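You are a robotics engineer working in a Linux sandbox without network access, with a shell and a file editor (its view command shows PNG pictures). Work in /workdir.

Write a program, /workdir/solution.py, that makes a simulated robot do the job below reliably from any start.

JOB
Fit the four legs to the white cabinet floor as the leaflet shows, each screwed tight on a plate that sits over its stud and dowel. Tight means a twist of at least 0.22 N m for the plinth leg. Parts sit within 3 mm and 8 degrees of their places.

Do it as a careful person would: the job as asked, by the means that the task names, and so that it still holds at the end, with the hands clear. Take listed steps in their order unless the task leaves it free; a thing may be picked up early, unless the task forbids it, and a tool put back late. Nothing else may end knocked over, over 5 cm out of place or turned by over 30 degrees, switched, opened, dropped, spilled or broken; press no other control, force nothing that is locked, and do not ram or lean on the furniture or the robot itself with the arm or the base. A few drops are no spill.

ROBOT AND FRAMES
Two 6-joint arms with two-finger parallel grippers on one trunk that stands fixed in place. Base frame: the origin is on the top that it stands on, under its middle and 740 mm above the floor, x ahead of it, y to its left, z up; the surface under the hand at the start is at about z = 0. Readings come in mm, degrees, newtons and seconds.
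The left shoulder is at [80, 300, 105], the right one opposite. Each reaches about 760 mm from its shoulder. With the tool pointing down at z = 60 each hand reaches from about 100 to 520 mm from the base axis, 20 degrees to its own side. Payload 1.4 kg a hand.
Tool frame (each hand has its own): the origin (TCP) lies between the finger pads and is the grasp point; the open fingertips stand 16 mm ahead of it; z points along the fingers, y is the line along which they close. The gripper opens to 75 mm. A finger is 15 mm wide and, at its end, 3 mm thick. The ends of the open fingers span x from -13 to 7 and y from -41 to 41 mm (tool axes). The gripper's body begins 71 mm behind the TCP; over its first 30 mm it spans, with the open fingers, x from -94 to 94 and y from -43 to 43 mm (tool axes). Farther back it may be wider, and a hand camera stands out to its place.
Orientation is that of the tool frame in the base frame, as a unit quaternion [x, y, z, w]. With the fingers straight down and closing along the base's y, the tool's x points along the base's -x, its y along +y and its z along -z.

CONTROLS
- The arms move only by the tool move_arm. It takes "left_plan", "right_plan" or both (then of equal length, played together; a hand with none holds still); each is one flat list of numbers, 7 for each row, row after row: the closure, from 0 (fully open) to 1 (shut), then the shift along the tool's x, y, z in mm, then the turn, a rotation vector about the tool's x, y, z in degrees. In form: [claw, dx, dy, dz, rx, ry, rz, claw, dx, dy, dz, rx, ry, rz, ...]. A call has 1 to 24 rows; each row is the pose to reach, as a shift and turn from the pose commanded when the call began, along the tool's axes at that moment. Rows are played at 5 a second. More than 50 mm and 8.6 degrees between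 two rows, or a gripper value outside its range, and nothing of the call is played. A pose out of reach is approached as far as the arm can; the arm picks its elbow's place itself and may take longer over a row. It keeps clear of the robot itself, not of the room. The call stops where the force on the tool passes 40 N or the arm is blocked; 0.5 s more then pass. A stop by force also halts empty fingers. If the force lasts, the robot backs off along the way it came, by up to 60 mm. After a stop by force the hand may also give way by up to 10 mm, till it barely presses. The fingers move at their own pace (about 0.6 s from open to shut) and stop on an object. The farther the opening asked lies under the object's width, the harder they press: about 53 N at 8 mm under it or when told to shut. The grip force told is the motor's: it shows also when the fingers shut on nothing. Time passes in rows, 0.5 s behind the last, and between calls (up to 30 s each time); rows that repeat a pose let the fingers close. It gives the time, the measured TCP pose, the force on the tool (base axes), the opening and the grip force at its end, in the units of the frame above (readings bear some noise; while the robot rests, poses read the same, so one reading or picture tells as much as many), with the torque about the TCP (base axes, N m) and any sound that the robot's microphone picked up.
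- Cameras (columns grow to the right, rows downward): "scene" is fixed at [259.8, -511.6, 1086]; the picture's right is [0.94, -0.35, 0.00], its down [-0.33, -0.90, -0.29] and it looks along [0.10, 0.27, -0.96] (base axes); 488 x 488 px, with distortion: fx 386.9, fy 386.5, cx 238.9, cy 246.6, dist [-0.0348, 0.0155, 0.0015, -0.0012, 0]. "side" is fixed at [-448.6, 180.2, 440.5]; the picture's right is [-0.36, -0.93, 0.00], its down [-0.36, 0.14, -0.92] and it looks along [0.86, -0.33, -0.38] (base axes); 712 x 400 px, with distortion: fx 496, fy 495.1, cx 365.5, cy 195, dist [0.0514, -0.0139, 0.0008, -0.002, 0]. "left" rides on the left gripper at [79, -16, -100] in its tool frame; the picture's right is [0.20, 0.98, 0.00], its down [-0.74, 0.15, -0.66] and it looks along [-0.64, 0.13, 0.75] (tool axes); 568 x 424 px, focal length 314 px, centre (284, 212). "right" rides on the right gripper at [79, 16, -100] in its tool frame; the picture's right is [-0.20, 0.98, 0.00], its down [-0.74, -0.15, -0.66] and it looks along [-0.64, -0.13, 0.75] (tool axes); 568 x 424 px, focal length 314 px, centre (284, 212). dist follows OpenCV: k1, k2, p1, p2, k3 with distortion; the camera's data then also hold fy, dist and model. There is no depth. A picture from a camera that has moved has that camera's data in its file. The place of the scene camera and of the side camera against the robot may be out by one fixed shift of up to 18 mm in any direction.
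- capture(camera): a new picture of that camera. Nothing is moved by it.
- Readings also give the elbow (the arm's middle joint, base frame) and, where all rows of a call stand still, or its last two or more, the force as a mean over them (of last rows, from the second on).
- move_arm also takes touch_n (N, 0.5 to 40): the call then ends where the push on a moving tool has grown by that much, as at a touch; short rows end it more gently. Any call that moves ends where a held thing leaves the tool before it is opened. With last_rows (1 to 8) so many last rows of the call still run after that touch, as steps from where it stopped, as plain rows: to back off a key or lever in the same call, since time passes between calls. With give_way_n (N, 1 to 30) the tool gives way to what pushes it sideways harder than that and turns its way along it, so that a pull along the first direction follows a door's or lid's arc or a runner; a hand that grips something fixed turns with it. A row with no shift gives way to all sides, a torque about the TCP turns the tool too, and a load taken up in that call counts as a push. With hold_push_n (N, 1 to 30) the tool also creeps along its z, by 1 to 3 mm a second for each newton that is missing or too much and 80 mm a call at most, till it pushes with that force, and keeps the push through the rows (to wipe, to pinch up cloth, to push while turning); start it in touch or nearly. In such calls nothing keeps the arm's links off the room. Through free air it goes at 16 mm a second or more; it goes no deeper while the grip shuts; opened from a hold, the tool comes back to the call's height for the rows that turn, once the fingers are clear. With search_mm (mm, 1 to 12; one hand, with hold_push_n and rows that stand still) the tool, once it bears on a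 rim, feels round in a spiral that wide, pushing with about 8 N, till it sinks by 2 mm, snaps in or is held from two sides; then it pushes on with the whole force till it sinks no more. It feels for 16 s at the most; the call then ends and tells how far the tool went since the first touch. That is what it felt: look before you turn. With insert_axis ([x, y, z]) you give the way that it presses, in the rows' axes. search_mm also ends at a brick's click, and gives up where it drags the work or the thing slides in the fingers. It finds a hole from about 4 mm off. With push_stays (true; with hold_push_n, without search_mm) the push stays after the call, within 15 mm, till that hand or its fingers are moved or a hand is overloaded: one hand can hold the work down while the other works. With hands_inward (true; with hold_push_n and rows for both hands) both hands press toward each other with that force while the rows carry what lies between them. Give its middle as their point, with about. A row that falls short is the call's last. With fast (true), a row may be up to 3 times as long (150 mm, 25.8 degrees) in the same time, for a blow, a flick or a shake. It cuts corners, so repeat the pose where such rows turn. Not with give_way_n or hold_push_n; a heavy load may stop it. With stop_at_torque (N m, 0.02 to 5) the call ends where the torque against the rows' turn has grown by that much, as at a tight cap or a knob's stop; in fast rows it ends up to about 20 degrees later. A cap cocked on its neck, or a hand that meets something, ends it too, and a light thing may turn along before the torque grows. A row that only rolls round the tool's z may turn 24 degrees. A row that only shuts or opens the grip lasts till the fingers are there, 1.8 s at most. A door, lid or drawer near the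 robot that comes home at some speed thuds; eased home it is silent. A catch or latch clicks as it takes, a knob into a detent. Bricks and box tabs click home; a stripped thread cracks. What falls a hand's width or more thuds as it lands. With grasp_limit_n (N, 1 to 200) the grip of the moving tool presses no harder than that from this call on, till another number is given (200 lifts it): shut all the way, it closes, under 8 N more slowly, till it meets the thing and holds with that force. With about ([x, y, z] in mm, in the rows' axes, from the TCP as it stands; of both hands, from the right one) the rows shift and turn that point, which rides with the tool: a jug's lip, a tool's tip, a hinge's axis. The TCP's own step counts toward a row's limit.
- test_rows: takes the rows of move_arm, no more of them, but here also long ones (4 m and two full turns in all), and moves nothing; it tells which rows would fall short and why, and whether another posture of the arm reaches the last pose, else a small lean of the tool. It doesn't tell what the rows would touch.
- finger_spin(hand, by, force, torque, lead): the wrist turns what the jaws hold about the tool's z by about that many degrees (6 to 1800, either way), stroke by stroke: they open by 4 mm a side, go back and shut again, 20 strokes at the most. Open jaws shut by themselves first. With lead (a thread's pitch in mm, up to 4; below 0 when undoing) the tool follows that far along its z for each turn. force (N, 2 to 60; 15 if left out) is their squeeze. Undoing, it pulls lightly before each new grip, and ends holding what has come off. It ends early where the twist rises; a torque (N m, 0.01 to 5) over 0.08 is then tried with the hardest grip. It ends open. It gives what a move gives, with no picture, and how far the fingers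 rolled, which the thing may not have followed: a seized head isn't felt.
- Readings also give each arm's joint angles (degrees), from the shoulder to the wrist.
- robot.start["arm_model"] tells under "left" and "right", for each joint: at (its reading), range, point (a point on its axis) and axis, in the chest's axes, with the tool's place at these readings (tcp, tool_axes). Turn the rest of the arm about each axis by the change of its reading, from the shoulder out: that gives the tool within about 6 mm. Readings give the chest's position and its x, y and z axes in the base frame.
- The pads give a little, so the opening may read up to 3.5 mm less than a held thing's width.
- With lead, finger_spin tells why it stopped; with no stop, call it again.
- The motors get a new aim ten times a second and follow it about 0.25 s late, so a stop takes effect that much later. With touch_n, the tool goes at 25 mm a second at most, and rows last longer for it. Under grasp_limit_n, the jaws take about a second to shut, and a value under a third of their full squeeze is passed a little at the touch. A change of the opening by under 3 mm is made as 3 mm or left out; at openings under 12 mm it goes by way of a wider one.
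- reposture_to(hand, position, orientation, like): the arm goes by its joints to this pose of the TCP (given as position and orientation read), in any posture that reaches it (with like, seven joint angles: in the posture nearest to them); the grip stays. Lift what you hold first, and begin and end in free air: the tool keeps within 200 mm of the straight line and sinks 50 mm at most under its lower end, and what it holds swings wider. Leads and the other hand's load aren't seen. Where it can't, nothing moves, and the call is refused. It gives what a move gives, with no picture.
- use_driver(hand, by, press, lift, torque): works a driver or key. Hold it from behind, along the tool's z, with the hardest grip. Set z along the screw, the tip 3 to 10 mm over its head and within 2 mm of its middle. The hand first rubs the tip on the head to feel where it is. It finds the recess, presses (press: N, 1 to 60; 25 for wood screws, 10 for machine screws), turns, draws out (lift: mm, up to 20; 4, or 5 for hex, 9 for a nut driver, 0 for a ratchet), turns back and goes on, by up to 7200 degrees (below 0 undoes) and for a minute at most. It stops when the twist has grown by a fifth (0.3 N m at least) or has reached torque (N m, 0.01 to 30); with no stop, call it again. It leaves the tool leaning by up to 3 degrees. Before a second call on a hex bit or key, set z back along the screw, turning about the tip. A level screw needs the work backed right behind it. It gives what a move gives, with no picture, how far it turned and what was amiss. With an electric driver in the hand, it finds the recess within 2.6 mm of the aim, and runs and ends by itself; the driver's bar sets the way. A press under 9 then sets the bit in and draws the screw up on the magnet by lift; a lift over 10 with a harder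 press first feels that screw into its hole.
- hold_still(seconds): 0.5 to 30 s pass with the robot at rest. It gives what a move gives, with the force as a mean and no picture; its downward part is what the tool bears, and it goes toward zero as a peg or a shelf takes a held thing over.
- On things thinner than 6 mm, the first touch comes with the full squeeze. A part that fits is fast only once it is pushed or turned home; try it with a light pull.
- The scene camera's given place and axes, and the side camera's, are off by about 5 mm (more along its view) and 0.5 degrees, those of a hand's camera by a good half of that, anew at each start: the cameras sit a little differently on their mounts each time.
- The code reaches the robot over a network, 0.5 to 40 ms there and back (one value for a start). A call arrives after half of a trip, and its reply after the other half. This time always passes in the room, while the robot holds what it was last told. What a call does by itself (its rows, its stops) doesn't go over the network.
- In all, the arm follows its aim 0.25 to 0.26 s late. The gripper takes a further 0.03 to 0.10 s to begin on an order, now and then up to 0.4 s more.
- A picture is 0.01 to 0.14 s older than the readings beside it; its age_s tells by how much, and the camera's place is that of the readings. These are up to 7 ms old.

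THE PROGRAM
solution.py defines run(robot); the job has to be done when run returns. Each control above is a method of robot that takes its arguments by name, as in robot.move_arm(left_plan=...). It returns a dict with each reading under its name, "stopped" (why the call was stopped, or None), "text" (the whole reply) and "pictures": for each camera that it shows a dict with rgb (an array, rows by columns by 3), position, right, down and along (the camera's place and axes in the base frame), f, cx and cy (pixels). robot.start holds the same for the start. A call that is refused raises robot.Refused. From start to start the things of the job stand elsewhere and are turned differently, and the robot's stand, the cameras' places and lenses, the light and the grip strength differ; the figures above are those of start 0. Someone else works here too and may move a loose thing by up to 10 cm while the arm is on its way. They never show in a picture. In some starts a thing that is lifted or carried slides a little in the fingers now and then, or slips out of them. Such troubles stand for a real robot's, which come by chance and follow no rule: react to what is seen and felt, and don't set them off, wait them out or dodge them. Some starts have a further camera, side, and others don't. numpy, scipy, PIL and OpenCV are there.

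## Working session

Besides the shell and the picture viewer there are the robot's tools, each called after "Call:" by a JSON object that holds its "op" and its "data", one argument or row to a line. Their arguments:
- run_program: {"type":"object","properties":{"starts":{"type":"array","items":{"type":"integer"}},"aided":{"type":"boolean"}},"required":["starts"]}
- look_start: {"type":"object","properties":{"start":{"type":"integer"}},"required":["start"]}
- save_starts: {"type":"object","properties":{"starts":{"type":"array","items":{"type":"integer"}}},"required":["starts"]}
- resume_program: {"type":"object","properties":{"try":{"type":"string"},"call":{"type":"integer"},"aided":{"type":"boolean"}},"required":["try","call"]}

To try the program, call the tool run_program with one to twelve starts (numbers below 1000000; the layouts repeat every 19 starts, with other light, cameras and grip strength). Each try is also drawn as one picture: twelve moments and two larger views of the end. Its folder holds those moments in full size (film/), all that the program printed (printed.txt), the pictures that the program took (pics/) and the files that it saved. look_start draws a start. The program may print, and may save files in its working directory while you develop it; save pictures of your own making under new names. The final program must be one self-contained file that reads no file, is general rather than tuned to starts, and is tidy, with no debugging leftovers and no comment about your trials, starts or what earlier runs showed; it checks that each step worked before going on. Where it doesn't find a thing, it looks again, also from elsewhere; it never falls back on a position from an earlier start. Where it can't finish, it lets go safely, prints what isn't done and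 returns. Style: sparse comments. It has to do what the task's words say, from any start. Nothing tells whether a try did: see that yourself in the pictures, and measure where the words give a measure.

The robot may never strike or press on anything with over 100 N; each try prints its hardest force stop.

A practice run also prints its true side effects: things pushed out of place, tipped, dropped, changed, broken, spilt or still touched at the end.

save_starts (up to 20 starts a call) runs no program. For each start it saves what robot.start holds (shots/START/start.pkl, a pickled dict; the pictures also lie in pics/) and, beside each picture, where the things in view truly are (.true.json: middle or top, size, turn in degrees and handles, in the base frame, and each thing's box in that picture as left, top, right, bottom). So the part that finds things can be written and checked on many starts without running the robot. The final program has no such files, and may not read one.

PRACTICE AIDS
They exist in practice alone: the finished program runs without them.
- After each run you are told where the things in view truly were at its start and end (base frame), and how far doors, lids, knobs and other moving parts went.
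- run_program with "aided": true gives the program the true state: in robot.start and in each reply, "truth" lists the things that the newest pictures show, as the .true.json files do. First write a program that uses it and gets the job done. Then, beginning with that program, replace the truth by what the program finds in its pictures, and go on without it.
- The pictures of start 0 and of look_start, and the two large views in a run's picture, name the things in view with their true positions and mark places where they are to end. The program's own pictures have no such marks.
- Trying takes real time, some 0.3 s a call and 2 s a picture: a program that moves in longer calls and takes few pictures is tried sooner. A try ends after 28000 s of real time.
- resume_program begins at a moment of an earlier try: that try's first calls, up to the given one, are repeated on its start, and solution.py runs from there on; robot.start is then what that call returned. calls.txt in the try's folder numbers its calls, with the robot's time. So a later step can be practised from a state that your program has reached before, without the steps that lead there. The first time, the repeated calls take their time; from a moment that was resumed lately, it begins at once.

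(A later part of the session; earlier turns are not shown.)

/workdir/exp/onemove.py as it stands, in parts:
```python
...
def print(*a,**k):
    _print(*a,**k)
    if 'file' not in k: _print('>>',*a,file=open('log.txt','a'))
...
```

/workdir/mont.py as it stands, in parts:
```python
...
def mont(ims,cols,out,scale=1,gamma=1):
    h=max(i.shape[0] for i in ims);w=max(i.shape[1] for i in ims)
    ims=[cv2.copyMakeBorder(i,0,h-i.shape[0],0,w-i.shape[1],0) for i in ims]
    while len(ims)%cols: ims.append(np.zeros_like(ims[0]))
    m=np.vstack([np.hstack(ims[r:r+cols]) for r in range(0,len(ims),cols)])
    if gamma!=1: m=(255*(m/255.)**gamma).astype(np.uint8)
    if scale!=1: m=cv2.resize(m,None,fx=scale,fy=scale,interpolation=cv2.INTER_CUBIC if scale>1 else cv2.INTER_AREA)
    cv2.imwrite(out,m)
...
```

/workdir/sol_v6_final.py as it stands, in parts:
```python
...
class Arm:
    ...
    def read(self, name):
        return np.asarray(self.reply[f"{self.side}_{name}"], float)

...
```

```bash
cd /workdir && md5sum solution.py sol_v6_final.py && wc -l solution.py && ls runs | tail -15 && python3 -c "import ast;ast.parse(open('solution.py').read());print('ok')" && grep -n "open(\|pickle\|truth\|imwrite\|np.save" solution.py | head
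```

```text
797182619fc521529e00d88e50c7fce0  solution.py
797182619fc521529e00d88e50c7fce0  sol_v6_final.py
1974 solution.py
042_start243
042_start244
042_start246
042_start251
043_start251
044_start304
044_start305
044_start306
044_start307
044_start308
044_start309
044_start310
044_start311
044_start312
044_start313
ok
974:        """How a part that was measured so lies in truth, unless it rests on something unknown."""
```

Call:
{"op": "run_program", "data": {
  "starts": [314,315,316,317,318,319,320,321,322,323]
}}

```text
start 314: the program ran to its end; ended at 1423 s after 1170 calls; force stops 0; side effects: none; picture: runs/045_start314/film.png
truly, at the start (base frame, mm): leg plate middle [444.0, 408.0, 9.0], turned 131.0 degrees; leg plate middle [414.0, 675.0, 9.0], turned -169.0 degrees; leg plate middle [138.0, -8.0, 9.0], turned 167.0 degrees; leg plate middle [355.0, 84.0, 9.0], turned -36.0 degrees; plinth leg middle [129.0, 628.0, 20.0], turned -158.0 degrees; plinth leg middle [336.0, 772.0, 20.0], turned 79.0 degrees; plinth leg middle [279.0, -128.0, 20.0], turned -116.0 degrees; plinth leg middle [125.0, 178.0, 20.0], turned -118.0 degrees; leaflet middle [617.0, 348.0, 133.0], turned -94.0 degrees; brad box middle [670.0, -230.0, 18.0], turned -73.0 degrees; leg stand middle [300.0, -35.0, 13.0], turned -90.0 degrees; leg stand middle [237.0, 679.0, 13.0], turned -73.0 degrees
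truly, at the end (base frame, mm): leg plate middle [377.0, 452.0, 27.0], turned 89.0 degrees; leg plate middle [378.0, 209.0, 27.0], turned -90.0 degrees; leg plate middle [233.0, 208.0, 27.0], turned -91.0 degrees; leg plate middle [233.0, 452.0, 27.0], turned 90.0 degrees; plinth leg middle [377.0, 218.0, 79.0], turned -178.0 degrees; plinth leg middle [233.0, 218.0, 79.0], turned -102.0 degrees; plinth leg middle [377.0, 442.0, 79.0], turned -40.0 degrees; plinth leg middle [233.0, 442.0, 79.0], turned 162.0 degrees; leg stand middle [237.0, 679.0, 13.0], turned -73.0 degrees
All four legs are tight on their plates.

start 315: the program ran to its end; ended at 1197 s after 974 calls; force stops 0; side effects: none; picture: runs/045_start315/film.png
truly, at the start (base frame, mm): leg plate middle [262.0, 797.0, 9.0], turned 0.0 degrees; leg plate middle [313.0, 586.0, 9.0], turned 34.0 degrees; leg plate middle [396.0, -178.0, 9.0], turned -45.0 degrees; leg plate middle [310.0, 72.0, 9.0], turned 178.0 degrees; plinth leg middle [187.0, 626.0, 20.0], turned -73.0 degrees; plinth leg middle [160.0, 525.0, 20.0], turned -123.0 degrees; plinth leg middle [127.0, 87.0, 20.0], turned 177.0 degrees; plinth leg middle [455.0, 12.0, 20.0], turned -79.0 degrees; leaflet middle [598.0, 309.0, 133.0], turned -91.0 degrees; brad box middle [670.0, -230.0, 18.0], turned -73.0 degrees; leg stand middle [342.0, -18.0, 13.0], turned -101.0 degrees; leg stand middle [300.0, 695.0, 13.0], turned -90.0 degrees
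truly, at the end (base frame, mm): leg plate middle [233.0, 452.0, 27.0], turned 90.0 degrees; leg plate middle [233.0, 208.0, 27.0], turned -91.0 degrees; leg plate middle [378.0, 451.0, 27.0], turned 90.0 degrees; leg plate middle [378.0, 208.0, 27.0], turned -90.0 degrees; plinth leg middle [377.0, 218.0, 79.0], turned -150.0 degrees; plinth leg middle [233.0, 442.0, 79.0], turned -121.0 degrees; plinth leg middle [377.0, 442.0, 79.0], turned 109.0 degrees; plinth leg middle [233.0, 218.0, 79.0], turned -175.0 degrees; leg stand middle [300.0, 695.0, 13.0], turned -90.0 degrees
All four legs are tight on their plates.

start 316: the program ran to its end; ended at 1219 s after 964 calls; force stops 0; side effects: none; picture: runs/045_start316/film.png
truly, at the start (base frame, mm): leg plate middle [223.0, 732.0, 9.0], turned -162.0 degrees; leg plate middle [425.0, 553.0, 9.0], turned -143.0 degrees; leg plate middle [326.0, 97.0, 9.0], turned 85.0 degrees; leg plate middle [241.0, -135.0, 9.0], turned 45.0 degrees; plinth leg middle [235.0, 623.0, 20.0], turned 35.0 degrees; plinth leg middle [110.0, 617.0, 20.0], turned -162.0 degrees; plinth leg middle [146.0, 163.0, 20.0], turned -168.0 degrees; plinth leg middle [171.0, -99.0, 20.0], turned -145.0 degrees; leaflet middle [639.0, 266.0, 133.0], turned -98.0 degrees; brad box middle [670.0, -230.0, 18.0], turned -73.0 degrees; leg stand middle [300.0, -35.0, 13.0], turned -90.0 degrees; leg stand middle [404.0, 689.0, 13.0], turned -70.0 degrees
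truly, at the end (base frame, mm): leg plate middle [377.0, 451.0, 27.0], turned 91.0 degrees; leg plate middle [232.0, 208.0, 27.0], turned -90.0 degrees; leg plate middle [377.0, 209.0, 27.0], turned -90.0 degrees; leg plate middle [233.0, 451.0, 27.0], turned 91.0 degrees; plinth leg middle [233.0, 442.0, 79.0], turned -82.0 degrees; plinth leg middle [377.0, 218.0, 79.0], turned -117.0 degrees; plinth leg middle [377.0, 442.0, 79.0], turned -105.0 degrees; plinth leg middle [233.0, 218.0, 79.0], turned -157.0 degrees
All four legs are tight on their plates.

start 317: the program ran to its end; ended at 1417 s after 1128 calls; force stops 0; side effects: none; picture: runs/045_start317/film.png
truly, at the start (base frame, mm): leg plate middle [219.0, -74.0, 9.0], turned -167.0 degrees; leg plate middle [319.0, -26.0, 9.0], turned -51.0 degrees; leg plate middle [348.0, -476.0, 9.0], turned -5.0 degrees; leg plate middle [634.0, -379.0, 9.0], turned 56.0 degrees; plinth leg middle [86.0, -156.0, 20.0], turned 139.0 degrees; plinth leg middle [72.0, 87.0, 20.0], turned -104.0 degrees; plinth leg middle [511.0, -448.0, 21.0], turned -51.0 degrees; plinth leg middle [701.0, -398.0, 20.0], turned -84.0 degrees; pine offcut middle [255.0, 410.0, 10.0], turned -76.0 degrees; leaflet middle [550.0, 17.0, 133.0], turned -48.0 degrees; leg stand middle [145.0, -4.0, 13.0], turned -45.0 degrees
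truly, at the end (base frame, mm): leg plate middle [372.0, -121.0, 27.0], turned 135.0 degrees; leg plate middle [441.0, -395.0, 27.0], turned -45.0 degrees; leg plate middle [269.0, -223.0, 27.0], turned 135.0 degrees; leg plate middle [544.0, -294.0, 27.0], turned -45.0 degrees; plinth leg middle [276.0, -230.0, 79.0], turned 135.0 degrees; plinth leg middle [378.0, -128.0, 79.0], turned -149.0 degrees; plinth leg middle [435.0, -388.0, 79.0], turned -57.0 degrees; plinth leg middle [537.0, -286.0, 79.0], turned 3.0 degrees; sanding block middle [-35.0, 700.0, 14.0], turned -28.0 degrees; pine offcut middle [255.0, 410.0, 10.0], turned -76.0 degrees
All four legs are tight on their plates.

start 318: the program ran to its end; ended at 1217 s after 965 calls; force stops 0; side effects: none; picture: runs/045_start318/film.png
truly, at the start (base frame, mm): leg plate middle [185.0, -97.0, 9.0], turned 19.0 degrees; leg plate middle [456.0, 50.0, 9.0], turned -8.0 degrees; leg plate middle [432.0, -729.0, 9.0], turned -2.0 degrees; leg plate middle [446.0, -541.0, 9.0], turned 7.0 degrees; plinth leg middle [88.0, 39.0, 20.0], turned 113.0 degrees; plinth leg middle [402.0, -102.0, 20.0], turned 22.0 degrees; plinth leg middle [116.0, -773.0, 20.0], turned -112.0 degrees; plinth leg middle [221.0, -552.0, 20.0], turned -91.0 degrees; leaflet middle [575.0, -247.0, 133.0], turned -88.0 degrees; pine offcut middle [620.0, 260.0, 10.0], turned -121.0 degrees; leg stand middle [321.0, -21.0, 13.0], turned -114.0 degrees; leg stand middle [250.0, -685.0, 13.0], turned -90.0 degrees; sanding block middle [620.0, 670.0, 14.0], turned -73.0 degrees
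truly, at the end (base frame, mm): leg plate middle [183.0, -199.0, 27.0], turned 88.0 degrees; leg plate middle [327.0, -442.0, 27.0], turned -90.0 degrees; leg plate middle [183.0, -442.0, 27.0], turned -90.0 degrees; leg plate middle [327.0, -198.0, 27.0], turned 90.0 degrees; plinth leg middle [183.0, -432.0, 79.0], turned -100.0 degrees; plinth leg middle [327.0, -208.0, 79.0], turned -131.0 degrees; plinth leg middle [183.0, -208.0, 79.0], turned -174.0 degrees; plinth leg middle [327.0, -432.0, 79.0], turned -162.0 degrees; leg stand middle [250.0, -685.0, 13.0], turned -90.0 degrees; top slat middle [260.0, 870.0, 8.0], turned 0.0 degrees
All four legs are tight on their plates.

start 319: the program ran to its end; ended at 1502 s after 1168 calls; force stops 0; side effects: none; picture: runs/045_start319/film.png
truly, at the start (base frame, mm): leg plate middle [159.0, -140.0, 9.0], turned 174.0 degrees; leg plate middle [256.0, 70.0, 9.0], turned -85.0 degrees; leg plate middle [344.0, -430.0, 9.0], turned -38.0 degrees; leg plate middle [715.0, -301.0, 9.0], turned -141.0 degrees; plinth leg middle [349.0, 3.0, 20.0], turned 72.0 degrees; plinth leg middle [124.0, 75.0, 20.0], turned 39.0 degrees; plinth leg middle [627.0, -641.0, 20.0], turned -111.0 degrees; plinth leg middle [764.0, -494.0, 20.0], turned 53.0 degrees; pine offcut middle [255.0, 410.0, 10.0], turned -76.0 degrees; leaflet middle [570.0, -6.0, 133.0], turned -41.0 degrees; leg stand middle [146.0, -4.0, 13.0], turned -46.0 degrees
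truly, at the end (base frame, mm): leg plate middle [270.0, -223.0, 27.0], turned 135.0 degrees; leg plate middle [371.0, -122.0, 27.0], turned 135.0 degrees; leg plate middle [442.0, -395.0, 27.0], turned -46.0 degrees; leg plate middle [543.0, -293.0, 27.0], turned -45.0 degrees; plinth leg middle [276.0, -230.0, 79.0], turned -135.0 degrees; plinth leg middle [378.0, -128.0, 79.0], turned -171.0 degrees; plinth leg middle [435.0, -388.0, 79.0], turned -120.0 degrees; plinth leg middle [537.0, -286.0, 79.0], turned -146.0 degrees; sanding block middle [-35.0, 700.0, 14.0], turned -28.0 degrees; pine offcut middle [255.0, 410.0, 10.0], turned -76.0 degrees
Trying again: the fingers did not close on the part.
Trying again: the fingers did not close on the part.
Trying again: the fingers did not close on the part.
Trying again: the fingers did not close on the part.
Trying again: the fingers did not close on the part.
All four legs are tight on their plates.

start 320: the program ran to its end; ended at 1151 s after 930 calls; force stops 0; side effects: none; picture: runs/045_start320/film.png
truly, at the start (base frame, mm): leg plate middle [365.0, 584.0, 9.0], turned -74.0 degrees; leg plate middle [146.0, 532.0, 9.0], turned 81.0 degrees; leg plate middle [112.0, 79.0, 9.0], turned -127.0 degrees; leg plate middle [455.0, 118.0, 9.0], turned 4.0 degrees; plinth leg middle [167.0, 698.0, 20.0], turned 135.0 degrees; plinth leg middle [376.0, 806.0, 20.0], turned 73.0 degrees; plinth leg middle [147.0, -137.0, 20.0], turned 139.0 degrees; plinth leg middle [266.0, -66.0, 28.0], turned -2.0 degrees; leaflet middle [602.0, 413.0, 133.0], turned -102.0 degrees; brad box middle [670.0, -230.0, 18.0], turned -73.0 degrees; leg stand middle [244.0, -49.0, 13.0], turned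 -70.0 degrees
truly, at the end (base frame, mm): leg plate middle [377.0, 208.0, 27.0], turned -90.0 degrees; leg plate middle [232.0, 452.0, 27.0], turned 90.0 degrees; leg plate middle [233.0, 209.0, 27.0], turned -89.0 degrees; leg plate middle [377.0, 452.0, 27.0], turned 91.0 degrees; plinth leg middle [233.0, 218.0, 79.0], turned -91.0 degrees; plinth leg middle [377.0, 442.0, 79.0], turned -124.0 degrees; plinth leg middle [377.0, 218.0, 79.0], turned 121.0 degrees; plinth leg middle [233.0, 442.0, 79.0], turned -120.0 degrees
All four legs are tight on their plates.

start 321: the program ran to its end; ended at 1261 s after 1013 calls; force stops 0; side effects: none; picture: runs/045_start321/film.png
truly, at the start (base frame, mm): leg plate middle [72.0, 111.0, 9.0], turned 106.0 degrees; leg plate middle [230.0, 254.0, 9.0], turned -14.0 degrees; leg plate middle [257.0, -222.0, 9.0], turned -115.0 degrees; leg plate middle [476.0, -130.0, 9.0], turned -108.0 degrees; plinth leg middle [198.0, 382.0, 26.0], turned 149.0 degrees; plinth leg middle [314.0, 369.0, 20.0], turned -87.0 degrees; plinth leg middle [129.0, -503.0, 20.0], turned -104.0 degrees; plinth leg middle [174.0, -144.0, 20.0], turned -126.0 degrees; leg stand middle [293.0, -373.0, 13.0], turned -102.0 degrees; leg stand middle [220.0, 424.0, 13.0], turned -77.0 degrees; leaflet middle [603.0, 147.0, 133.0], turned -83.0 degrees; brad box middle [670.0, -530.0, 18.0], turned -73.0 degrees; pine offcut middle [670.0, 610.0, 10.0], turned -121.0 degrees
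truly, at the end (base frame, mm): leg plate middle [233.0, 151.0, 27.0], turned 89.0 degrees; leg plate middle [376.0, 152.0, 27.0], turned 90.0 degrees; leg plate middle [233.0, -92.0, 27.0], turned -90.0 degrees; leg plate middle [377.0, -92.0, 27.0], turned -91.0 degrees; plinth leg middle [377.0, -82.0, 79.0], turned 87.0 degrees; plinth leg middle [233.0, 142.0, 79.0], turned -113.0 degrees; plinth leg middle [377.0, 142.0, 79.0], turned -86.0 degrees; plinth leg middle [233.0, -82.0, 79.0], turned -141.0 degrees; leg stand middle [220.0, 424.0, 13.0], turned -77.0 degrees; leg stand middle [293.0, -373.0, 13.0], turned -102.0 degrees
All four legs are tight on their plates.

start 322: the program ran to its end; ended at 1328 s after 1063 calls; force stops 0; side effects: none; picture: runs/045_start322/film.png
truly, at the start (base frame, mm): leg plate middle [281.0, 163.0, 9.0], turned 31.0 degrees; leg plate middle [345.0, 35.0, 9.0], turned 133.0 degrees; leg plate middle [492.0, -432.0, 9.0], turned -142.0 degrees; leg plate middle [674.0, -291.0, 9.0], turned 156.0 degrees; plinth leg middle [251.0, 0.0, 20.0], turned 114.0 degrees; plinth leg middle [159.0, -204.0, 20.0], turned -21.0 degrees; plinth leg middle [482.0, -540.0, 20.0], turned 144.0 degrees; plinth leg middle [743.0, -546.0, 20.0], turned -66.0 degrees; pine offcut middle [255.0, 481.0, 10.0], turned -76.0 degrees; leaflet middle [601.0, 50.0, 133.0], turned -46.0 degrees; leg stand middle [145.0, 67.0, 13.0], turned -45.0 degrees; leg stand middle [604.0, -510.0, 13.0], turned -73.0 degrees
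truly, at the end (base frame, mm): leg plate middle [442.0, -324.0, 27.0], turned -46.0 degrees; leg plate middle [270.0, -153.0, 27.0], turned 135.0 degrees; leg plate middle [371.0, -51.0, 27.0], turned 134.0 degrees; leg plate middle [543.0, -222.0, 27.0], turned -45.0 degrees; plinth leg middle [378.0, -57.0, 79.0], turned -91.0 degrees; plinth leg middle [276.0, -159.0, 79.0], turned -72.0 degrees; plinth leg middle [435.0, -317.0, 79.0], turned -161.0 degrees; plinth leg middle [537.0, -216.0, 79.0], turned -147.0 degrees; sanding block middle [-35.0, 771.0, 14.0], turned -28.0 degrees; pine offcut middle [255.0, 481.0, 10.0], turned -76.0 degrees
All four legs are tight on their plates.

start 323: the program ran to its end; ended at 1276 s after 1075 calls; force stops 0; side effects: none; picture: runs/045_start323/film.png
truly, at the start (base frame, mm): leg plate middle [206.0, 179.0, 9.0], turned 41.0 degrees; leg plate middle [-4.0, -117.0, 9.0], turned -120.0 degrees; leg plate middle [673.0, -525.0, 9.0], turned -35.0 degrees; leg plate middle [532.0, -332.0, 9.0], turned -137.0 degrees; plinth leg middle [97.0, 93.0, 20.0], turned 78.0 degrees; plinth leg middle [329.0, 122.0, 20.0], turned -103.0 degrees; plinth leg middle [486.0, -448.0, 20.0], turned -160.0 degrees; plinth leg middle [383.0, -494.0, 20.0], turned -122.0 degrees; pine offcut middle [184.0, 481.0, 10.0], turned -76.0 degrees; leg stand middle [150.0, -12.0, 13.0], turned -44.0 degrees; leaflet middle [626.0, -73.0, 133.0], turned -45.0 degrees; leg stand middle [590.0, -449.0, 13.0], turned -45.0 degrees
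truly, at the end (base frame, mm): leg plate middle [473.0, -222.0, 27.0], turned -45.0 degrees; leg plate middle [200.0, -152.0, 27.0], turned 135.0 degrees; leg plate middle [371.0, -324.0, 27.0], turned -47.0 degrees; leg plate middle [301.0, -50.0, 27.0], turned 135.0 degrees; plinth leg middle [466.0, -216.0, 79.0], turned -127.0 degrees; plinth leg middle [308.0, -57.0, 79.0], turned 16.0 degrees; plinth leg middle [364.0, -317.0, 79.0], turned -178.0 degrees; plinth leg middle [206.0, -159.0, 79.0], turned -124.0 degrees; sanding block middle [-106.0, 771.0, 14.0], turned -28.0 degrees; pine offcut middle [184.0, 481.0, 10.0], turned -76.0 degrees
All four legs are tight on their plates.
```

View /workdir/runs/045_start319/film.png

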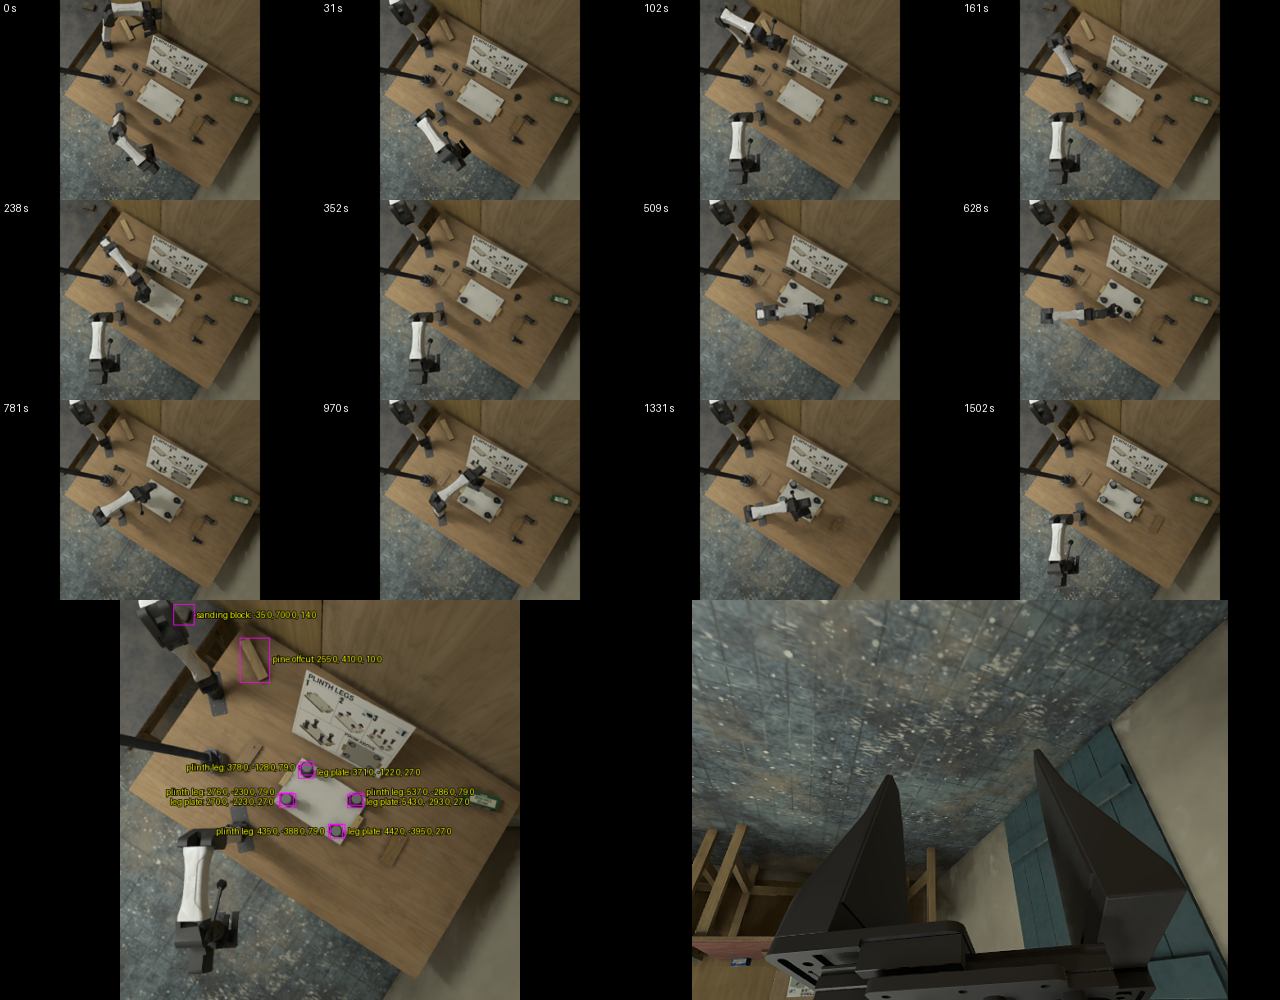

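```bash
cd /workdir && ls runs/045_start319 | head; cat runs/045_start319/printed.txt; wc -l runs/045_start319/calls.txt; head -5 runs/045_start319/calls.txt | cut -c1-300; grep -n "did not close on the part" solution.py; for s in 314 315 316 317 318 319 320 321 322 323; do echo $s $(cat runs/045_start$s/printed.txt | wc -l); done
```

```text
calls.txt
film
film.png
pics
printed.txt
solution.py
Trying again: the fingers did not close on the part.
Trying again: the fingers did not close on the part.
Trying again: the fingers did not close on the part.
Trying again: the fingers did not close on the part.
Trying again: the fingers did not close on the part.
All four legs are tight on their plates.
1168 runs/045_start319/calls.txt
1 3.6 s test_rows
2 6.2 s move_arm
3 10.3 s move_arm
4 12.4 s move_arm
5 12.5 s test_rows
1653:        raise Failed("the fingers did not close on the part")
314 1
315 1
316 1
317 1
318 1
319 6
320 1
321 1
322 1
323 1
```

```bash
cd /workdir && sed -n 1530,1974p solution.py
```

```text
def rested(kind, pose):
    """A measured pose with the freedoms put right that the part's rest or roundness settles."""
    if kind == "plate":
        return frame(spin(2, heading(pose[:3, 0])), pose[:3, 3]) if Part(kind, pose).upright else pose
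    foot, z = point(pose, (0, 0, FOOT_AT)), pose[:3, 2]
    if z[2] > 0.9:
        return frame(p=foot - FOOT_AT * UP)
    return frame(spin(2, heading(z)) @ spin(1, math.acos(z[2])), foot - FOOT_AT * z)


def rolled_like(M, model):
    """M turned about its own z to be as like the model as it can."""
    R = M[:3, :3].T @ model[:3, :3]
    return M @ about_z(math.atan2(R[1, 0] - R[0, 1], R[0, 0] + R[1, 1]))


class Handler(Surveyor):
    """Takes parts and puts them down."""

    def __init__(self, robot):
        super().__init__(robot)
        self.planner = Planner(self.room)

    def fit_loose(self, view, part, doubt=1.0):
        sigma = spread((6, 6, 2), (1, 1, 8)) if part.upright else spread((6, 6, 4), (5, 5, 8))
        return snap_or_search(view, part, doubt * sigma, 2 * sigma, self.rng)

    def look_at(self, arm, part):
        """A view with those fitted legs covered that stand nearer than the part."""
        view = arm.look()
        depth = view.local(part.middle)[2]
        view.cover([P for leg in self.room.fitted["leg"].values() for P in leg.solids()
                    if view.local(leg.middle)[2] < depth and leg.distance(part) > 20], 5)
        return view

    def sight_part(self, view, part, reach):
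        """The part as the view shows it within reach of where it is thought to be, or None."""
        room = self.room
        others = [other for other in room.things() if other is not part]
        found = room.find_parts(view, part.middle[:2] - reach, part.middle[:2] + reach, True)
        guesses = [part] + [guess for guess in found if all(guess.distance(other) > 20 for other in others)]
        fit, best = max(((self.fit_loose(view, guess), guess) for guess in guesses), key=lambda pair: pair[0].merit)
        if best.kind == "plate" and fit.match < 0.88:
            fit = snap_fallen_plate(view, fit, self.rng)
        seen = Part(best.kind, rested(best.kind, fit.pose))
        return seen if fit.match > 0.6 and fit.seen > 0.3 and view.colourless(seen) else None

    def locate(self, arm, part):
        """Measure a loose part and its neighbours from close by, or else from farther back.
        Gives the part as this hand sees it."""
        room, view = self.room, self.look_at(arm, part)
        if (seen := self.sight_part(view, part, 30)) is None:
            arm.bad_poses.append(backed_off(arm.pose, -BACK_OFF))
            with suppress(Failed):
                self.step_back(arm, part.middle)
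                view = self.look_at(arm, part)
                seen = self.sight_part(view, part, 110)
        if seen is None:
            room.loose.remove(part)
            room.mistaken.append(part)
            raise Failed(f"the {part.kind} is not where it was seen")
        if seen.kind == "leg" and seen.upright:
            seen.pose = rolled_like(seen.pose, part.pose)
        part.kind, part.pose, part.score = seen.kind, room.settled(seen.kind, seen.pose), 1.0
        for other in room.loose:
            if other is not part and other.distance(part) < 100:
                fit = self.fit_loose(view, other)
                if fit.match > 0.8 and fit.seen > 0.6:
                    other.pose = room.settled(other.kind, rested(other.kind, fit.pose))
        return seen

    def take(self, move):
        """Pick the part up; False if a close look shows that the move must be planned anew."""
        arm, part, grip = move.arm, move.part, move.grip
        kind, planned = part.kind, part.pose @ move.take
        arm.gap = grip.gap
        self.go_to(arm, backed_off(planned, BACK_OFF))
        seen = self.locate(arm, part)
        change = between(planned, part.pose @ move.take)
        before, now = self.planner.strain(arm, part, np.array([planned, part.pose @ move.take]), grip.gap, 3)
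        tool = seen.pose @ move.take
        if (part.kind != kind or norm(change[:3]) > 25 or norm(change[3:]) > 15 * DEG or not now < before + 2
                or norm((arm.pose - tool)[:3, 3]) > 2 * BACK_OFF):
            return False
        if not arm.may_pass([arm.q, arm.solve(backed_off(tool, 20)), arm.solve(raised(tool, -2))], True):
            arm.bad_poses.append(tool)
            return False
        if not (arm.line(backed_off(tool, 26)) and arm.settle(backed_off(tool, 20), 2, 1, 3)):
            arm.bad_poses.append(tool)
            raise Failed(f"the hand was held up on its way to the {kind}")
        view = self.look_at(arm, seen)
        fit = self.fit_loose(view, seen, 0.6)
        if fit.match < 0.5 and fit.seen > 0.3:
            raise Failed(f"the {kind} has moved")
        if fit.match > 0.75 and fit.seen > 0.45:
            seen.pose = rolled_like(rested(kind, fit.pose), seen.pose) if kind == "leg" else rested(kind, fit.pose)
        self.close_on(arm, seen.pose @ move.take, grip)
        self.room.loose.remove(part)
        arm.part, arm.width, arm.hold = part, grip.width, inv(arm.pose) @ seen.pose
        arm.hold[1, 3] -= point(arm.hold, grip.height * UP)[1]
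        if not arm.line(lifted(arm, arm.pose), 10, touching=True):
            arm.part = None
            raise Failed(f"the {kind} is caught on something")
        self.measure_hold(arm)
        return True

    def close_on(self, arm, tool, grip):
        """Go in and shut the fingers; once more, a little higher, if they meet a wider part such as a flange."""
        for height in (0, 3):
            if not (arm.settle(backed_off(tool, 10), 1.5, 1, 2) and arm.line(raised(tool, height + 2), 6)
                    and arm.settle(raised(tool, height), 1.5, 1, 3)):
                break
            arm.set_gap(0, gently=True)
            if arm.opening < grip.width + 6:
                arm.set_gap(0)
            width = arm.opening
            if grip.width - 6 < width < grip.width + 3:
                return
            arm.set_gap(grip.gap)
            if width < grip.width:
                break
        arm.bad_poses.append(tool)
        raise Failed("the fingers did not close on the part")

    def measure_hold(self, arm):
        """See how the part now sits in the fingers. Gives the view, with the part covered."""
        part = arm.part
        part.pose = arm.load
        view = self.look_at(arm, part)
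        fit = snap_or_search(view, part, spread(2.5, 3), spread(7, 14), self.rng)
        hold = inv(arm.pose) @ fit.pose
        hold = rolled_like(hold, arm.hold) if part.kind == "leg" else hold
        if fit.match > 0.6 and fit.seen > 0.25:
            arm.hold, part.pose = hold, arm.pose @ hold
        elif arm.opening < arm.width - 9:
            raise Dropped(f"the {part.kind} slipped out of the {arm.side} hand")
        view.cover(part.solids(), 4)
        return view

    def lower(self, arm, floor, give=11.0):
        """Lower the part till its origin is at this height, or it bears on something and the aim lies `give` deeper."""
        while (z := arm.load[2, 3]) > floor + 0.8 and z - (arm.aim @ arm.hold)[2, 3] < give:
            if not arm.line(raised(arm.aim, -min(6, z - floor + 1.5)), 2.5, touching=True):
                raise Failed(f"the {arm.side} hand was stopped")
        return z

    def ease(self, arm, height=-2.0):
        """Take the push off."""
        arm.line(raised(arm.aim, arm.pose[2, 3] - arm.aim[2, 3] + height), 8, touching=True)

    def let_go(self, arm, gap):
        arm.part = None
        arm.set_gap(gap)
        arm.line(backed_off(arm.pose, BACK_OFF), 12)

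    def turn_over(self, arm, target):
        self.go_to(arm, target @ inv(arm.hold))
        self.let_go(arm, FULL_OPENING)
        self.take_stock()

    def put_down(self, arm, target, gap):
        part = arm.part
        self.go_to(arm, raised(target, 28) @ inv(arm.hold))
        self.measure_hold(arm)
        if np.isinf(self.planner.strain(arm, part, (target @ inv(arm.hold))[None], gap, 4)[0]):
            raise Failed(f"the {part.kind} has slid too far to be put there")
        arm.settle(raised(target, 6) @ inv(arm.hold), 2, 1, 4)
        height = self.lower(arm, target[2, 3] - 2.5, 5) - target[2, 3]
        if height > 7:
            raise Failed(f"something is under the {part.kind}")
        self.ease(arm)
        part.pose = rested(part.kind, frame(target[:3, :3], np.r_[arm.load[:2, 3], target[2, 3]]))
        self.room.loose.append(part)
        self.let_go(arm, gap)


# ---------------------------------------------------------------- fitting the parts

THREAD_DEPTH = 4.5      # a leg set on its stud stands this far above its final height
TIGHT = 0.7             # N m as read: the 0.22 that are asked for, the wrist's friction, and a margin


class Fitter(Handler):
    """Puts plates and legs on their seats."""

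    def over_seat(self, arm, seat, target, height):
        """Bring the part over its seat. Gives its final pose as the hand's camera has it."""
        self.go_to(arm, raised(target, height + 14) @ inv(arm.hold))
        for _ in range(3):
            hold = arm.hold
            board = self.sight_board(arm, self.measure_hold(arm))
            if norm(between(hold, arm.hold)[3:]) < 3 * DEG and board is not None:
                break
            arm.line(raised(target, height + 18) @ inv(arm.hold))
        tool = target @ inv(arm.hold)
        if np.isinf(self.planner.strain(arm, arm.part, tool[None], arm.width + 12, 4, in_and_out=False)[0]):
            raise Failed(f"the {arm.part.kind} has slid too far to be fitted")
        if board is None:
            return target
        return frame(target[:3, :3], target[:3, 3] + (board @ SEATS[seat] - self.room.board @ SEATS[seat])[:3, 3])

    def land(self, arm, tip, aside, start, end):
        """Lower the part beside a pose from one height over it towards another; gives the height that it gets to."""
        arm.settle(shift(*aside, start) @ tip @ inv(arm.hold), 0.7, 0.6, 4)
        return self.lower(arm, tip[2, 3] + end, 9) - tip[2, 3]

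    def feel_top(self, arm, expected):
        """Set the part's face, beside its hole, on the stud; gives its pose with the hole at the stud's top."""
        error = self.land(arm, expected, 7 * arm.pose[:2, 1], 8, -9)
        if abs(error) > 7:
            raise Failed("the stud was not felt where it should be")
        self.ease(arm, 6)
        self.measure_hold(arm)
        return raised(expected, error)

    def find_stud(self, arm, goal, top):
        """Set the part down on the stud, whose top is so far above the goal, till its hole takes the stud.
        Gives the goal at the height that was felt."""
        spots = grid(*[np.arange(-4.5, 4.6, 0.25)] * 2)
        likely, drift = (1 + norm(spots) ** 2 / 3) ** -2, np.zeros(2)
        within = norm(spots[:, None] - spots) < 1
        felt_with = None
        for attempt in range(32):
            if felt_with is None or abs((inv(felt_with) @ arm.hold)[2, 3]) > 1.8:
                felt_with = arm.hold
                tip = self.feel_top(arm, raised(goal, top))
                continue
            aim = spots[(within @ likely).argmax()] - drift
            height = self.land(arm, tip, aim, 3.5, -5.5)
            landed = (arm.load - tip)[:2, 3]
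            if height < -3.5:
                self.measure_hold(arm)
                if arm.load[2, 3] - tip[2, 3] < -3:
                    return raised(tip, -top)
            likely *= 1 - 0.85 * np.exp(-norm(spots - landed) ** 4)
            drift += 0.4 * (landed - aim - drift)
            self.ease(arm, 6 - min(height, 0))
            if attempt % 3 == 0:
                self.measure_hold(arm)
        raise Failed(f"the {arm.part.kind} did not go over its stud")

    def seat_plate(self, move):
        arm, plate = move.arm, move.part
        goal = self.find_stud(arm, self.over_seat(arm, move.seat, move.target, STUD_HEIGHT), STUD_HEIGHT)
        for turn in np.array([0, 2.5, -2.5, 5, -5, 0, 8, -8]) * DEG:
            self.lower(arm, goal[2, 3] + 14)
            self.ease(arm, 0)
            upright = frame(spin(2, turn) @ goal[:3, :3], arm.load[:3, 3])
            arm.settle(upright @ inv(arm.hold), 3, 0.7, 2)
            self.lower(arm, goal[2, 3] - 3)
            self.measure_hold(arm)
            height = arm.load[2, 3] - goal[2, 3]
            if height < 3:
                break
            self.ease(arm, max(14 - height, 3))
        else:
            raise Failed("the plate did not go down over its dowel")
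        self.ease(arm)
        plate.pose = goal
        self.let_go(arm, 58)
        if self.seen_at(arm, plate) is None:
            self.room.loose.append(plate)
            raise Failed("the plate does not sit right")
        plate.pose = move.target
        self.room.fitted["plate"][move.seat] = plate

    def seen_at(self, arm, part):
        """Where the hand's camera has a part that should sit on a seat, or None if it does not."""
        view = self.look_at(arm, part)
        fit = snap(view, part, spread(3, (1, 1, 3)), self.rng)
        off = between(part.pose, rolled_like(fit.pose, part.pose) if part.kind == "leg" else fit.pose)
        highest = 5 if part.kind == "plate" or part.tight else 5 + THREAD_DEPTH
        if fit.match < 0.5 or norm(off[:2]) > 7 or off[2] > highest or norm(off[3:]) > 6 * DEG:
            return None
        return shift(*off[:2], 0) @ part.pose

    def seat_leg(self, move):
        arm, top = move.arm, STUD_HEIGHT - PLATE_HEIGHT
        try:
            goal = self.find_stud(arm, self.over_seat(arm, move.seat, move.target, top + 6), top)
            height = self.lower(arm, goal[2, 3], 7) - goal[2, 3]
        except Dropped:
            if norm((arm.load - move.target)[:2, 3]) < 15:
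                self.leave_on_stud(move)
            raise
        if height > THREAD_DEPTH + 3:
            raise Failed("the leg did not go down to its thread")
        axis = frame(goal[:3, :3], np.r_[(goal + arm.load)[:2, 3] / 2, goal[2, 3]])
        self.leave_on_stud(move)
        self.screw(move, axis, inv(arm.hold))

    def leave_on_stud(self, move):
        """From here on the leg is only turned, not lifted, as long as it is seen there."""
        move.arm.part, move.part.pose, move.part.failures = None, move.target, 0
        self.room.fitted["leg"][move.seat] = move.part

    def retighten(self, move):
        """Take hold again of a leg that was left on its thread, and go on screwing it."""
        arm, leg = move.arm, move.part
        arm.gap, leg.pose = move.grip.gap, move.target
        self.go_to(arm, backed_off(leg.pose @ move.take, BACK_OFF))
        if (axis := self.seen_at(arm, leg)) is None:
            arm.bad_poses.append(leg.pose @ move.take)
            if leg.failures > 1:
                del self.room.fitted["leg"][move.seat]
            raise Failed("the leg is not seen on its stud")
        self.close_on(arm, raised(axis, 2) @ move.take, move.grip)
        self.screw(move, axis, move.take)

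    def screw(self, move, axis, tool):
        """Turn the leg clockwise stroke by stroke, till it is tight and stays so under a fresh grip."""
        arm, leg = move.arm, move.part
        start, span = self.planner.stroke(arm, leg, axis, move.take)
        if span < 40 * DEG:
            raise Failed("the hand has no room to turn the leg")
        first = (start + 45 * DEG) % (2 * math.pi) - 45 * DEG
        angle, end, total, was_tight = 0.0, first - span, 0.0, False
        while True:
            reached, tight = self.turn_leg(arm, raised(axis, -1), tool, angle, end, was_tight)
            total += angle - reached
            if tight and was_tight and angle - reached < 30 * DEG:
                break
            if total > 2000 * DEG:
                arm.part, arm.width, arm.hold = self.room.fitted["leg"].pop(move.seat), FOOT_WIDTH, inv(tool)
                raise Failed("the leg turns without getting tight")
            tool, angle, was_tight = move.take, first, tight
            self.ease(arm, 0)
            arm.set_gap(70)
            arm.play(raised(axis, 2) @ about_z(steps_between(reached, first)) @ tool)
            arm.settle(raised(axis, 2) @ about_z(first) @ tool, 2, 1.5, 3)
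            arm.set_gap(0)
            if not FOOT_WIDTH - 6 < arm.opening < FOOT_WIDTH + 3:
                raise Failed("the fingers missed the leg's foot")
        self.ease(arm, 0)
        self.let_go(arm, 70)
        if self.seen_at(arm, Part("leg", axis, tight=True)) is None:
            raise Failed("the leg does not sit right")
        leg.tight = True

    def turn_leg(self, arm, axis, tool, angle, end, gently):
        """One stroke. Gives the angle reached, and whether the leg resisted there as a tight one does."""
        while angle > end + 2 * DEG:
            way = axis @ about_z(steps_between(angle, end)) @ tool
            if not gently and arm.play(way, touching=True, stop_at_torque=0.4):
                return end, False
            gently = False
            for _ in range(6):
                aimed = heading((inv(axis) @ arm.aim @ inv(tool))[:3, 0])
                angle -= (angle - aimed + 1) % (2 * math.pi) - 1 + 2.5 * DEG
                if angle < end - 12 * DEG:
                    break
                arm.play([axis @ about_z(angle) @ tool], touching=True)
                arm.reply = self.robot.hold_still(seconds=0.5)
                twist = arm.read("torque")[2] + np.cross(arm.pose[:3, 3] - axis[:3, 3], arm.read("ft_force"))[2] / 1000
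                if twist > TIGHT:
                    return angle, True
        return angle, False


def steps_between(start, end, step=7 * DEG):
    return np.linspace(start, end, math.ceil(abs(end - start) / step) + 2)[1:]


# ---------------------------------------------------------------- the job

class Job(Fitter):
    def work(self):
        self.first_look()
        for kind in KINDS:
            for _ in range(60):
                if not self.room.missing(kind) and not self.room.slack_legs():
                    break
                move = self.next_move(kind)
                try:
                    self.carry_out(move)
                except (Failed, self.robot.Refused) as trouble:
                    print(f"Trying again: {trouble}.")
                    move.part.failures += 1
                    self.free_hand(move.arm)
                    self.take_stock()
            else:
                raise Failed(f"too many tries with the {kind}s")

    def next_move(self, kind):
        looks = self.further_looks()
        while not (move := self.planner.next_move(kind)):
            if next(looks, "none left"):
                raise Failed(f"no further {kind} was found within reach")
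        return move

    def carry_out(self, move):
        arm = move.arm
        planned_blind = not arm.calibrated
        self.make_ready(arm)
        if planned_blind:
            return
        if move.part in self.room.slack_legs().values():
            self.retighten(move)
        elif not self.take(move):
            return
        elif move.grip in FLANGE_GRIPS:
            self.turn_over(arm, move.target)
        elif move.seat is None:
            self.put_down(arm, move.target, move.grip.gap)
        elif move.part.kind == "plate":
            self.seat_plate(move)
        else:
            self.seat_leg(move)

    def free_hand(self, arm):
        """Put down whatever the hand holds, and draw it back."""
        for _ in range(3):
            if arm.part and arm.opening > arm.width - 9:
                try:
                    arm.line(lifted(arm, arm.pose), 10)
                    self.measure_hold(arm)
                    if (place := self.planner.resting_place(arm)) is not None:
                        self.put_down(arm, place, arm.width + 20)
                except (Failed, self.robot.Refused) as trouble:
                    print(f"While putting a part down: {trouble}.")
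        self.let_go(arm, min(max(arm.opening, 45) + 15, FULL_OPENING))

    def finish(self):
        for arm in self.arms:
            try:
                if arm.part or arm.gap == 0:
                    self.free_hand(arm)
                if self.room.board is not None:
                    self.park(arm)
            except (Failed, self.robot.Refused) as trouble:
                print(f"The {arm.side} arm is not parked: {trouble}.")
        undone = [f"{self.room.missing(kind)} {kind}(s) not fitted" for kind in KINDS if self.room.missing(kind)]
        undone += [f"the leg on seat {seat + 1} not tight" for seat in self.room.slack_legs()]
        print(f"Not done: {', '.join(undone)}." if undone else "All four legs are tight on their plates.")


def run(robot):
    job = Job(robot)
    try:
        job.work()
    except (Failed, robot.Refused) as trouble:
        print(f"Giving up: {trouble}.")
    finally:
        job.finish()
```

```bash
cd /workdir && ls runs/045_start319/pics | grep png | tr '\n' ' ' | head -c 5000; echo; ls runs/045_start319/film; ls; ls src
```

```text
000_left.png 000_right.png 000_scene.png 000_side.png 009_scene.png 010_scene.png 016_scene.png 022_scene.png 025_scene.png 037_left.png 041_left.png 046_left.png 052_left.png 057_left.png 061_left.png 066_left.png 071_left.png 080_left.png 087_left.png 096_left.png 1034_right.png 1041_right.png 1047_right.png 1059_right.png 1066_right.png 1080_right.png 1086_right.png 1095_right.png 1102_right.png 1115_right.png 1122_right.png 112_scene.png 1131_right.png 1136_right.png 1146_right.png 1154_right.png 120_left.png 1227_right.png 126_left.png 142_scene.png 151_left.png 157_left.png 167_left.png 173_left.png 184_left.png 192_left.png 207_left.png 213_left.png 220_left.png 227_left.png 243_scene.png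 249_left.png 255_left.png 260_left.png 266_left.png 281_scene.png 288_left.png 294_left.png 310_scene.png 316_left.png 322_left.png 337_left.png 342_left.png 354_left.png 361_left.png 371_left.png 377_left.png 386_right.png 391_right.png 395_right.png 401_right.png 405_right.png 410_right.png 414_right.png 420_right.png 426_right.png 435_right.png 440_right.png 450_right.png 462_right.png 472_right.png 477_right.png 483_right.png 490_right.png 501_right.png 507_right.png 516_right.png 526_right.png 535_right.png 547_right.png 552_right.png 560_right.png 566_right.png 576_right.png 585_right.png 596_right.png 603_right.png 614_right.png 620_right.png 628_right.png 642_right.png 714_right.png 725_left.png 731_left.png 740_left.png 748_left.png 767_right.png 773_right.png 782_right.png 787_right.png 797_right.png 805_right.png 877_right.png 884_right.png 890_right.png 901_right.png 907_right.png 921_right.png 927_right.png 934_right.png 939_right.png 948_right.png 955_right.png 
00_0s.png
01_31s.png
02_102s.png
03_161s.png
04_238s.png
05_352s.png
06_509s.png
07_628s.png
08_781s.png
09_970s.png
10_1331s.png
11_1502s.png
dm.py
ed.py
exp
final.py
k0.py
lg.sh
mk.sh
mont.py
pics
runs
shots
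sol_v2.py
sol_v4_final.py
sol_v6_final.py
solution.py
src
src_v1
src_v2
src_v3
src_v4
src_v5
src_v6
start0
v
a_base.py
b_vision.py
c_arm.py
d_room.py
e_look.py
f_plan.py
g_hands.py
h_fit.py
i_job.py
kin0.py
z_debug.py
```

```bash
cd /workdir && ls runs/045_start319/pics | grep png | sort -n | tr '\n' ' ' | sed 's/\.png//g' | awk '{for(i=1;i<=NF;i++){split($i,a,"_"); if(a[1]>700) printf "%s ", $i}}'; echo; cat mont.py | head -30
```

```text
714_right 725_left 731_left 740_left 748_left 767_right 773_right 782_right 787_right 797_right 805_right 877_right 884_right 890_right 901_right 907_right 921_right 927_right 934_right 939_right 948_right 955_right 1034_right 1041_right 1047_right 1059_right 1066_right 1080_right 1086_right 1095_right 1102_right 1115_right 1122_right 1131_right 1136_right 1146_right 1154_right 1227_right 
import sys,pickle,cv2,numpy as np
def mont(ims,cols,out,scale=1,gamma=1):
    h=max(i.shape[0] for i in ims);w=max(i.shape[1] for i in ims)
    ims=[cv2.copyMakeBorder(i,0,h-i.shape[0],0,w-i.shape[1],0) for i in ims]
    while len(ims)%cols: ims.append(np.zeros_like(ims[0]))
    m=np.vstack([np.hstack(ims[r:r+cols]) for r in range(0,len(ims),cols)])
    if gamma!=1: m=(255*(m/255.)**gamma).astype(np.uint8)
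    if scale!=1: m=cv2.resize(m,None,fx=scale,fy=scale,interpolation=cv2.INTER_CUBIC if scale>1 else cv2.INTER_AREA)
    cv2.imwrite(out,m)
if __name__=='__main__':
    L=pickle.load(open(sys.argv[1]+'/log.pkl','rb'))
    sel=eval(sys.argv[2]) if len(sys.argv)>2 else range(len(L))
    ims=[]
    for i in sel:
        im=L[i]['pic']['rgb'][:,:,::-1].copy();cv2.putText(im,f"{i} {L[i]['name']}",(5,20),0,.7,(0,255,255),2);ims.append(im)
    mont(ims,int(sys.argv[3]) if len(sys.argv)>3 else 3,'v/a.png',float(sys.argv[4]) if len(sys.argv)>4 else 1,0.75)
```

```bash
cd /workdir && cat > /tmp/m319.py <<'E'
import sys,cv2,glob
sys.path.insert(0,'/workdir')
from mont import mont
d=sys.argv[1]; lo,hi=int(sys.argv[2]),int(sys.argv[3])
fs=sorted([f for f in glob.glob(d+'/pics/*.png') if lo<=int(f.split('/')[-1].split('_')[0])<=hi],key=lambda f:int(f.split('/')[-1].split('_')[0]))
ims=[]
for f in fs:
    im=cv2.imread(f); cv2.putText(im,f.split('/')[-1][:-4],(5,30),0,1,(0,255,255),2); ims.append(im)
mont(ims,int(sys.argv[4]),'v/a.png',float(sys.argv[5]),0.7)
print(len(ims))
E
python3 /tmp/m319.py runs/045_start319 1034 1227 4 0.62; ls runs/045_start319/pics | grep png | grep -E "^(9[5-9][0-9]|10[0-3][0-9])_" ; awk '$1>=1000 && $1<=1168' runs/045_start319/calls.txt | grep -v move_arm | head -60 | tr '\n' ';'
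```

```text
16
1034_right.png
955_right.png
1000 1268.9 s capture;1001 1269.4 s test_rows;1006 1281.0 s hold_still;1007 1281.0 s capture;1015 1289.2 s test_rows;1020 1297.6 s hold_still;1021 1297.7 s capture;1022 1297.8 s test_rows;1023 1297.8 s test_rows;1026 1300.5 s hold_still;1027 1300.5 s capture;1035 1309.3 s hold_still;1036 1309.3 s capture;1037 1309.4 s test_rows;1042 1318.8 s hold_still;1043 1318.9 s capture;1050 1325.4 s test_rows;1054 1333.0 s hold_still;1055 1333.1 s capture;1056 1333.3 s test_rows;1057 1333.3 s test_rows;1061 1336.7 s hold_still;1062 1336.7 s capture;1070 1345.9 s hold_still;1071 1346.0 s capture;1072 1346.1 s test_rows;1075 1352.4 s hold_still;1076 1352.4 s capture;1085 1361.0 s hold_still;1086 1361.0 s capture;1093 1367.2 s hold_still;1094 1367.2 s capture;1145 1476.2 s hold_still;1147 1477.9 s hold_still;1149 1479.7 s hold_still;1156 1488.4 s hold_still;1158 1490.2 s hold_still;1160 1492.0 s hold_still;1164 1496.1 s hold_still;1165 1496.1 s capture;1166 1496.2 s test_rows;
```

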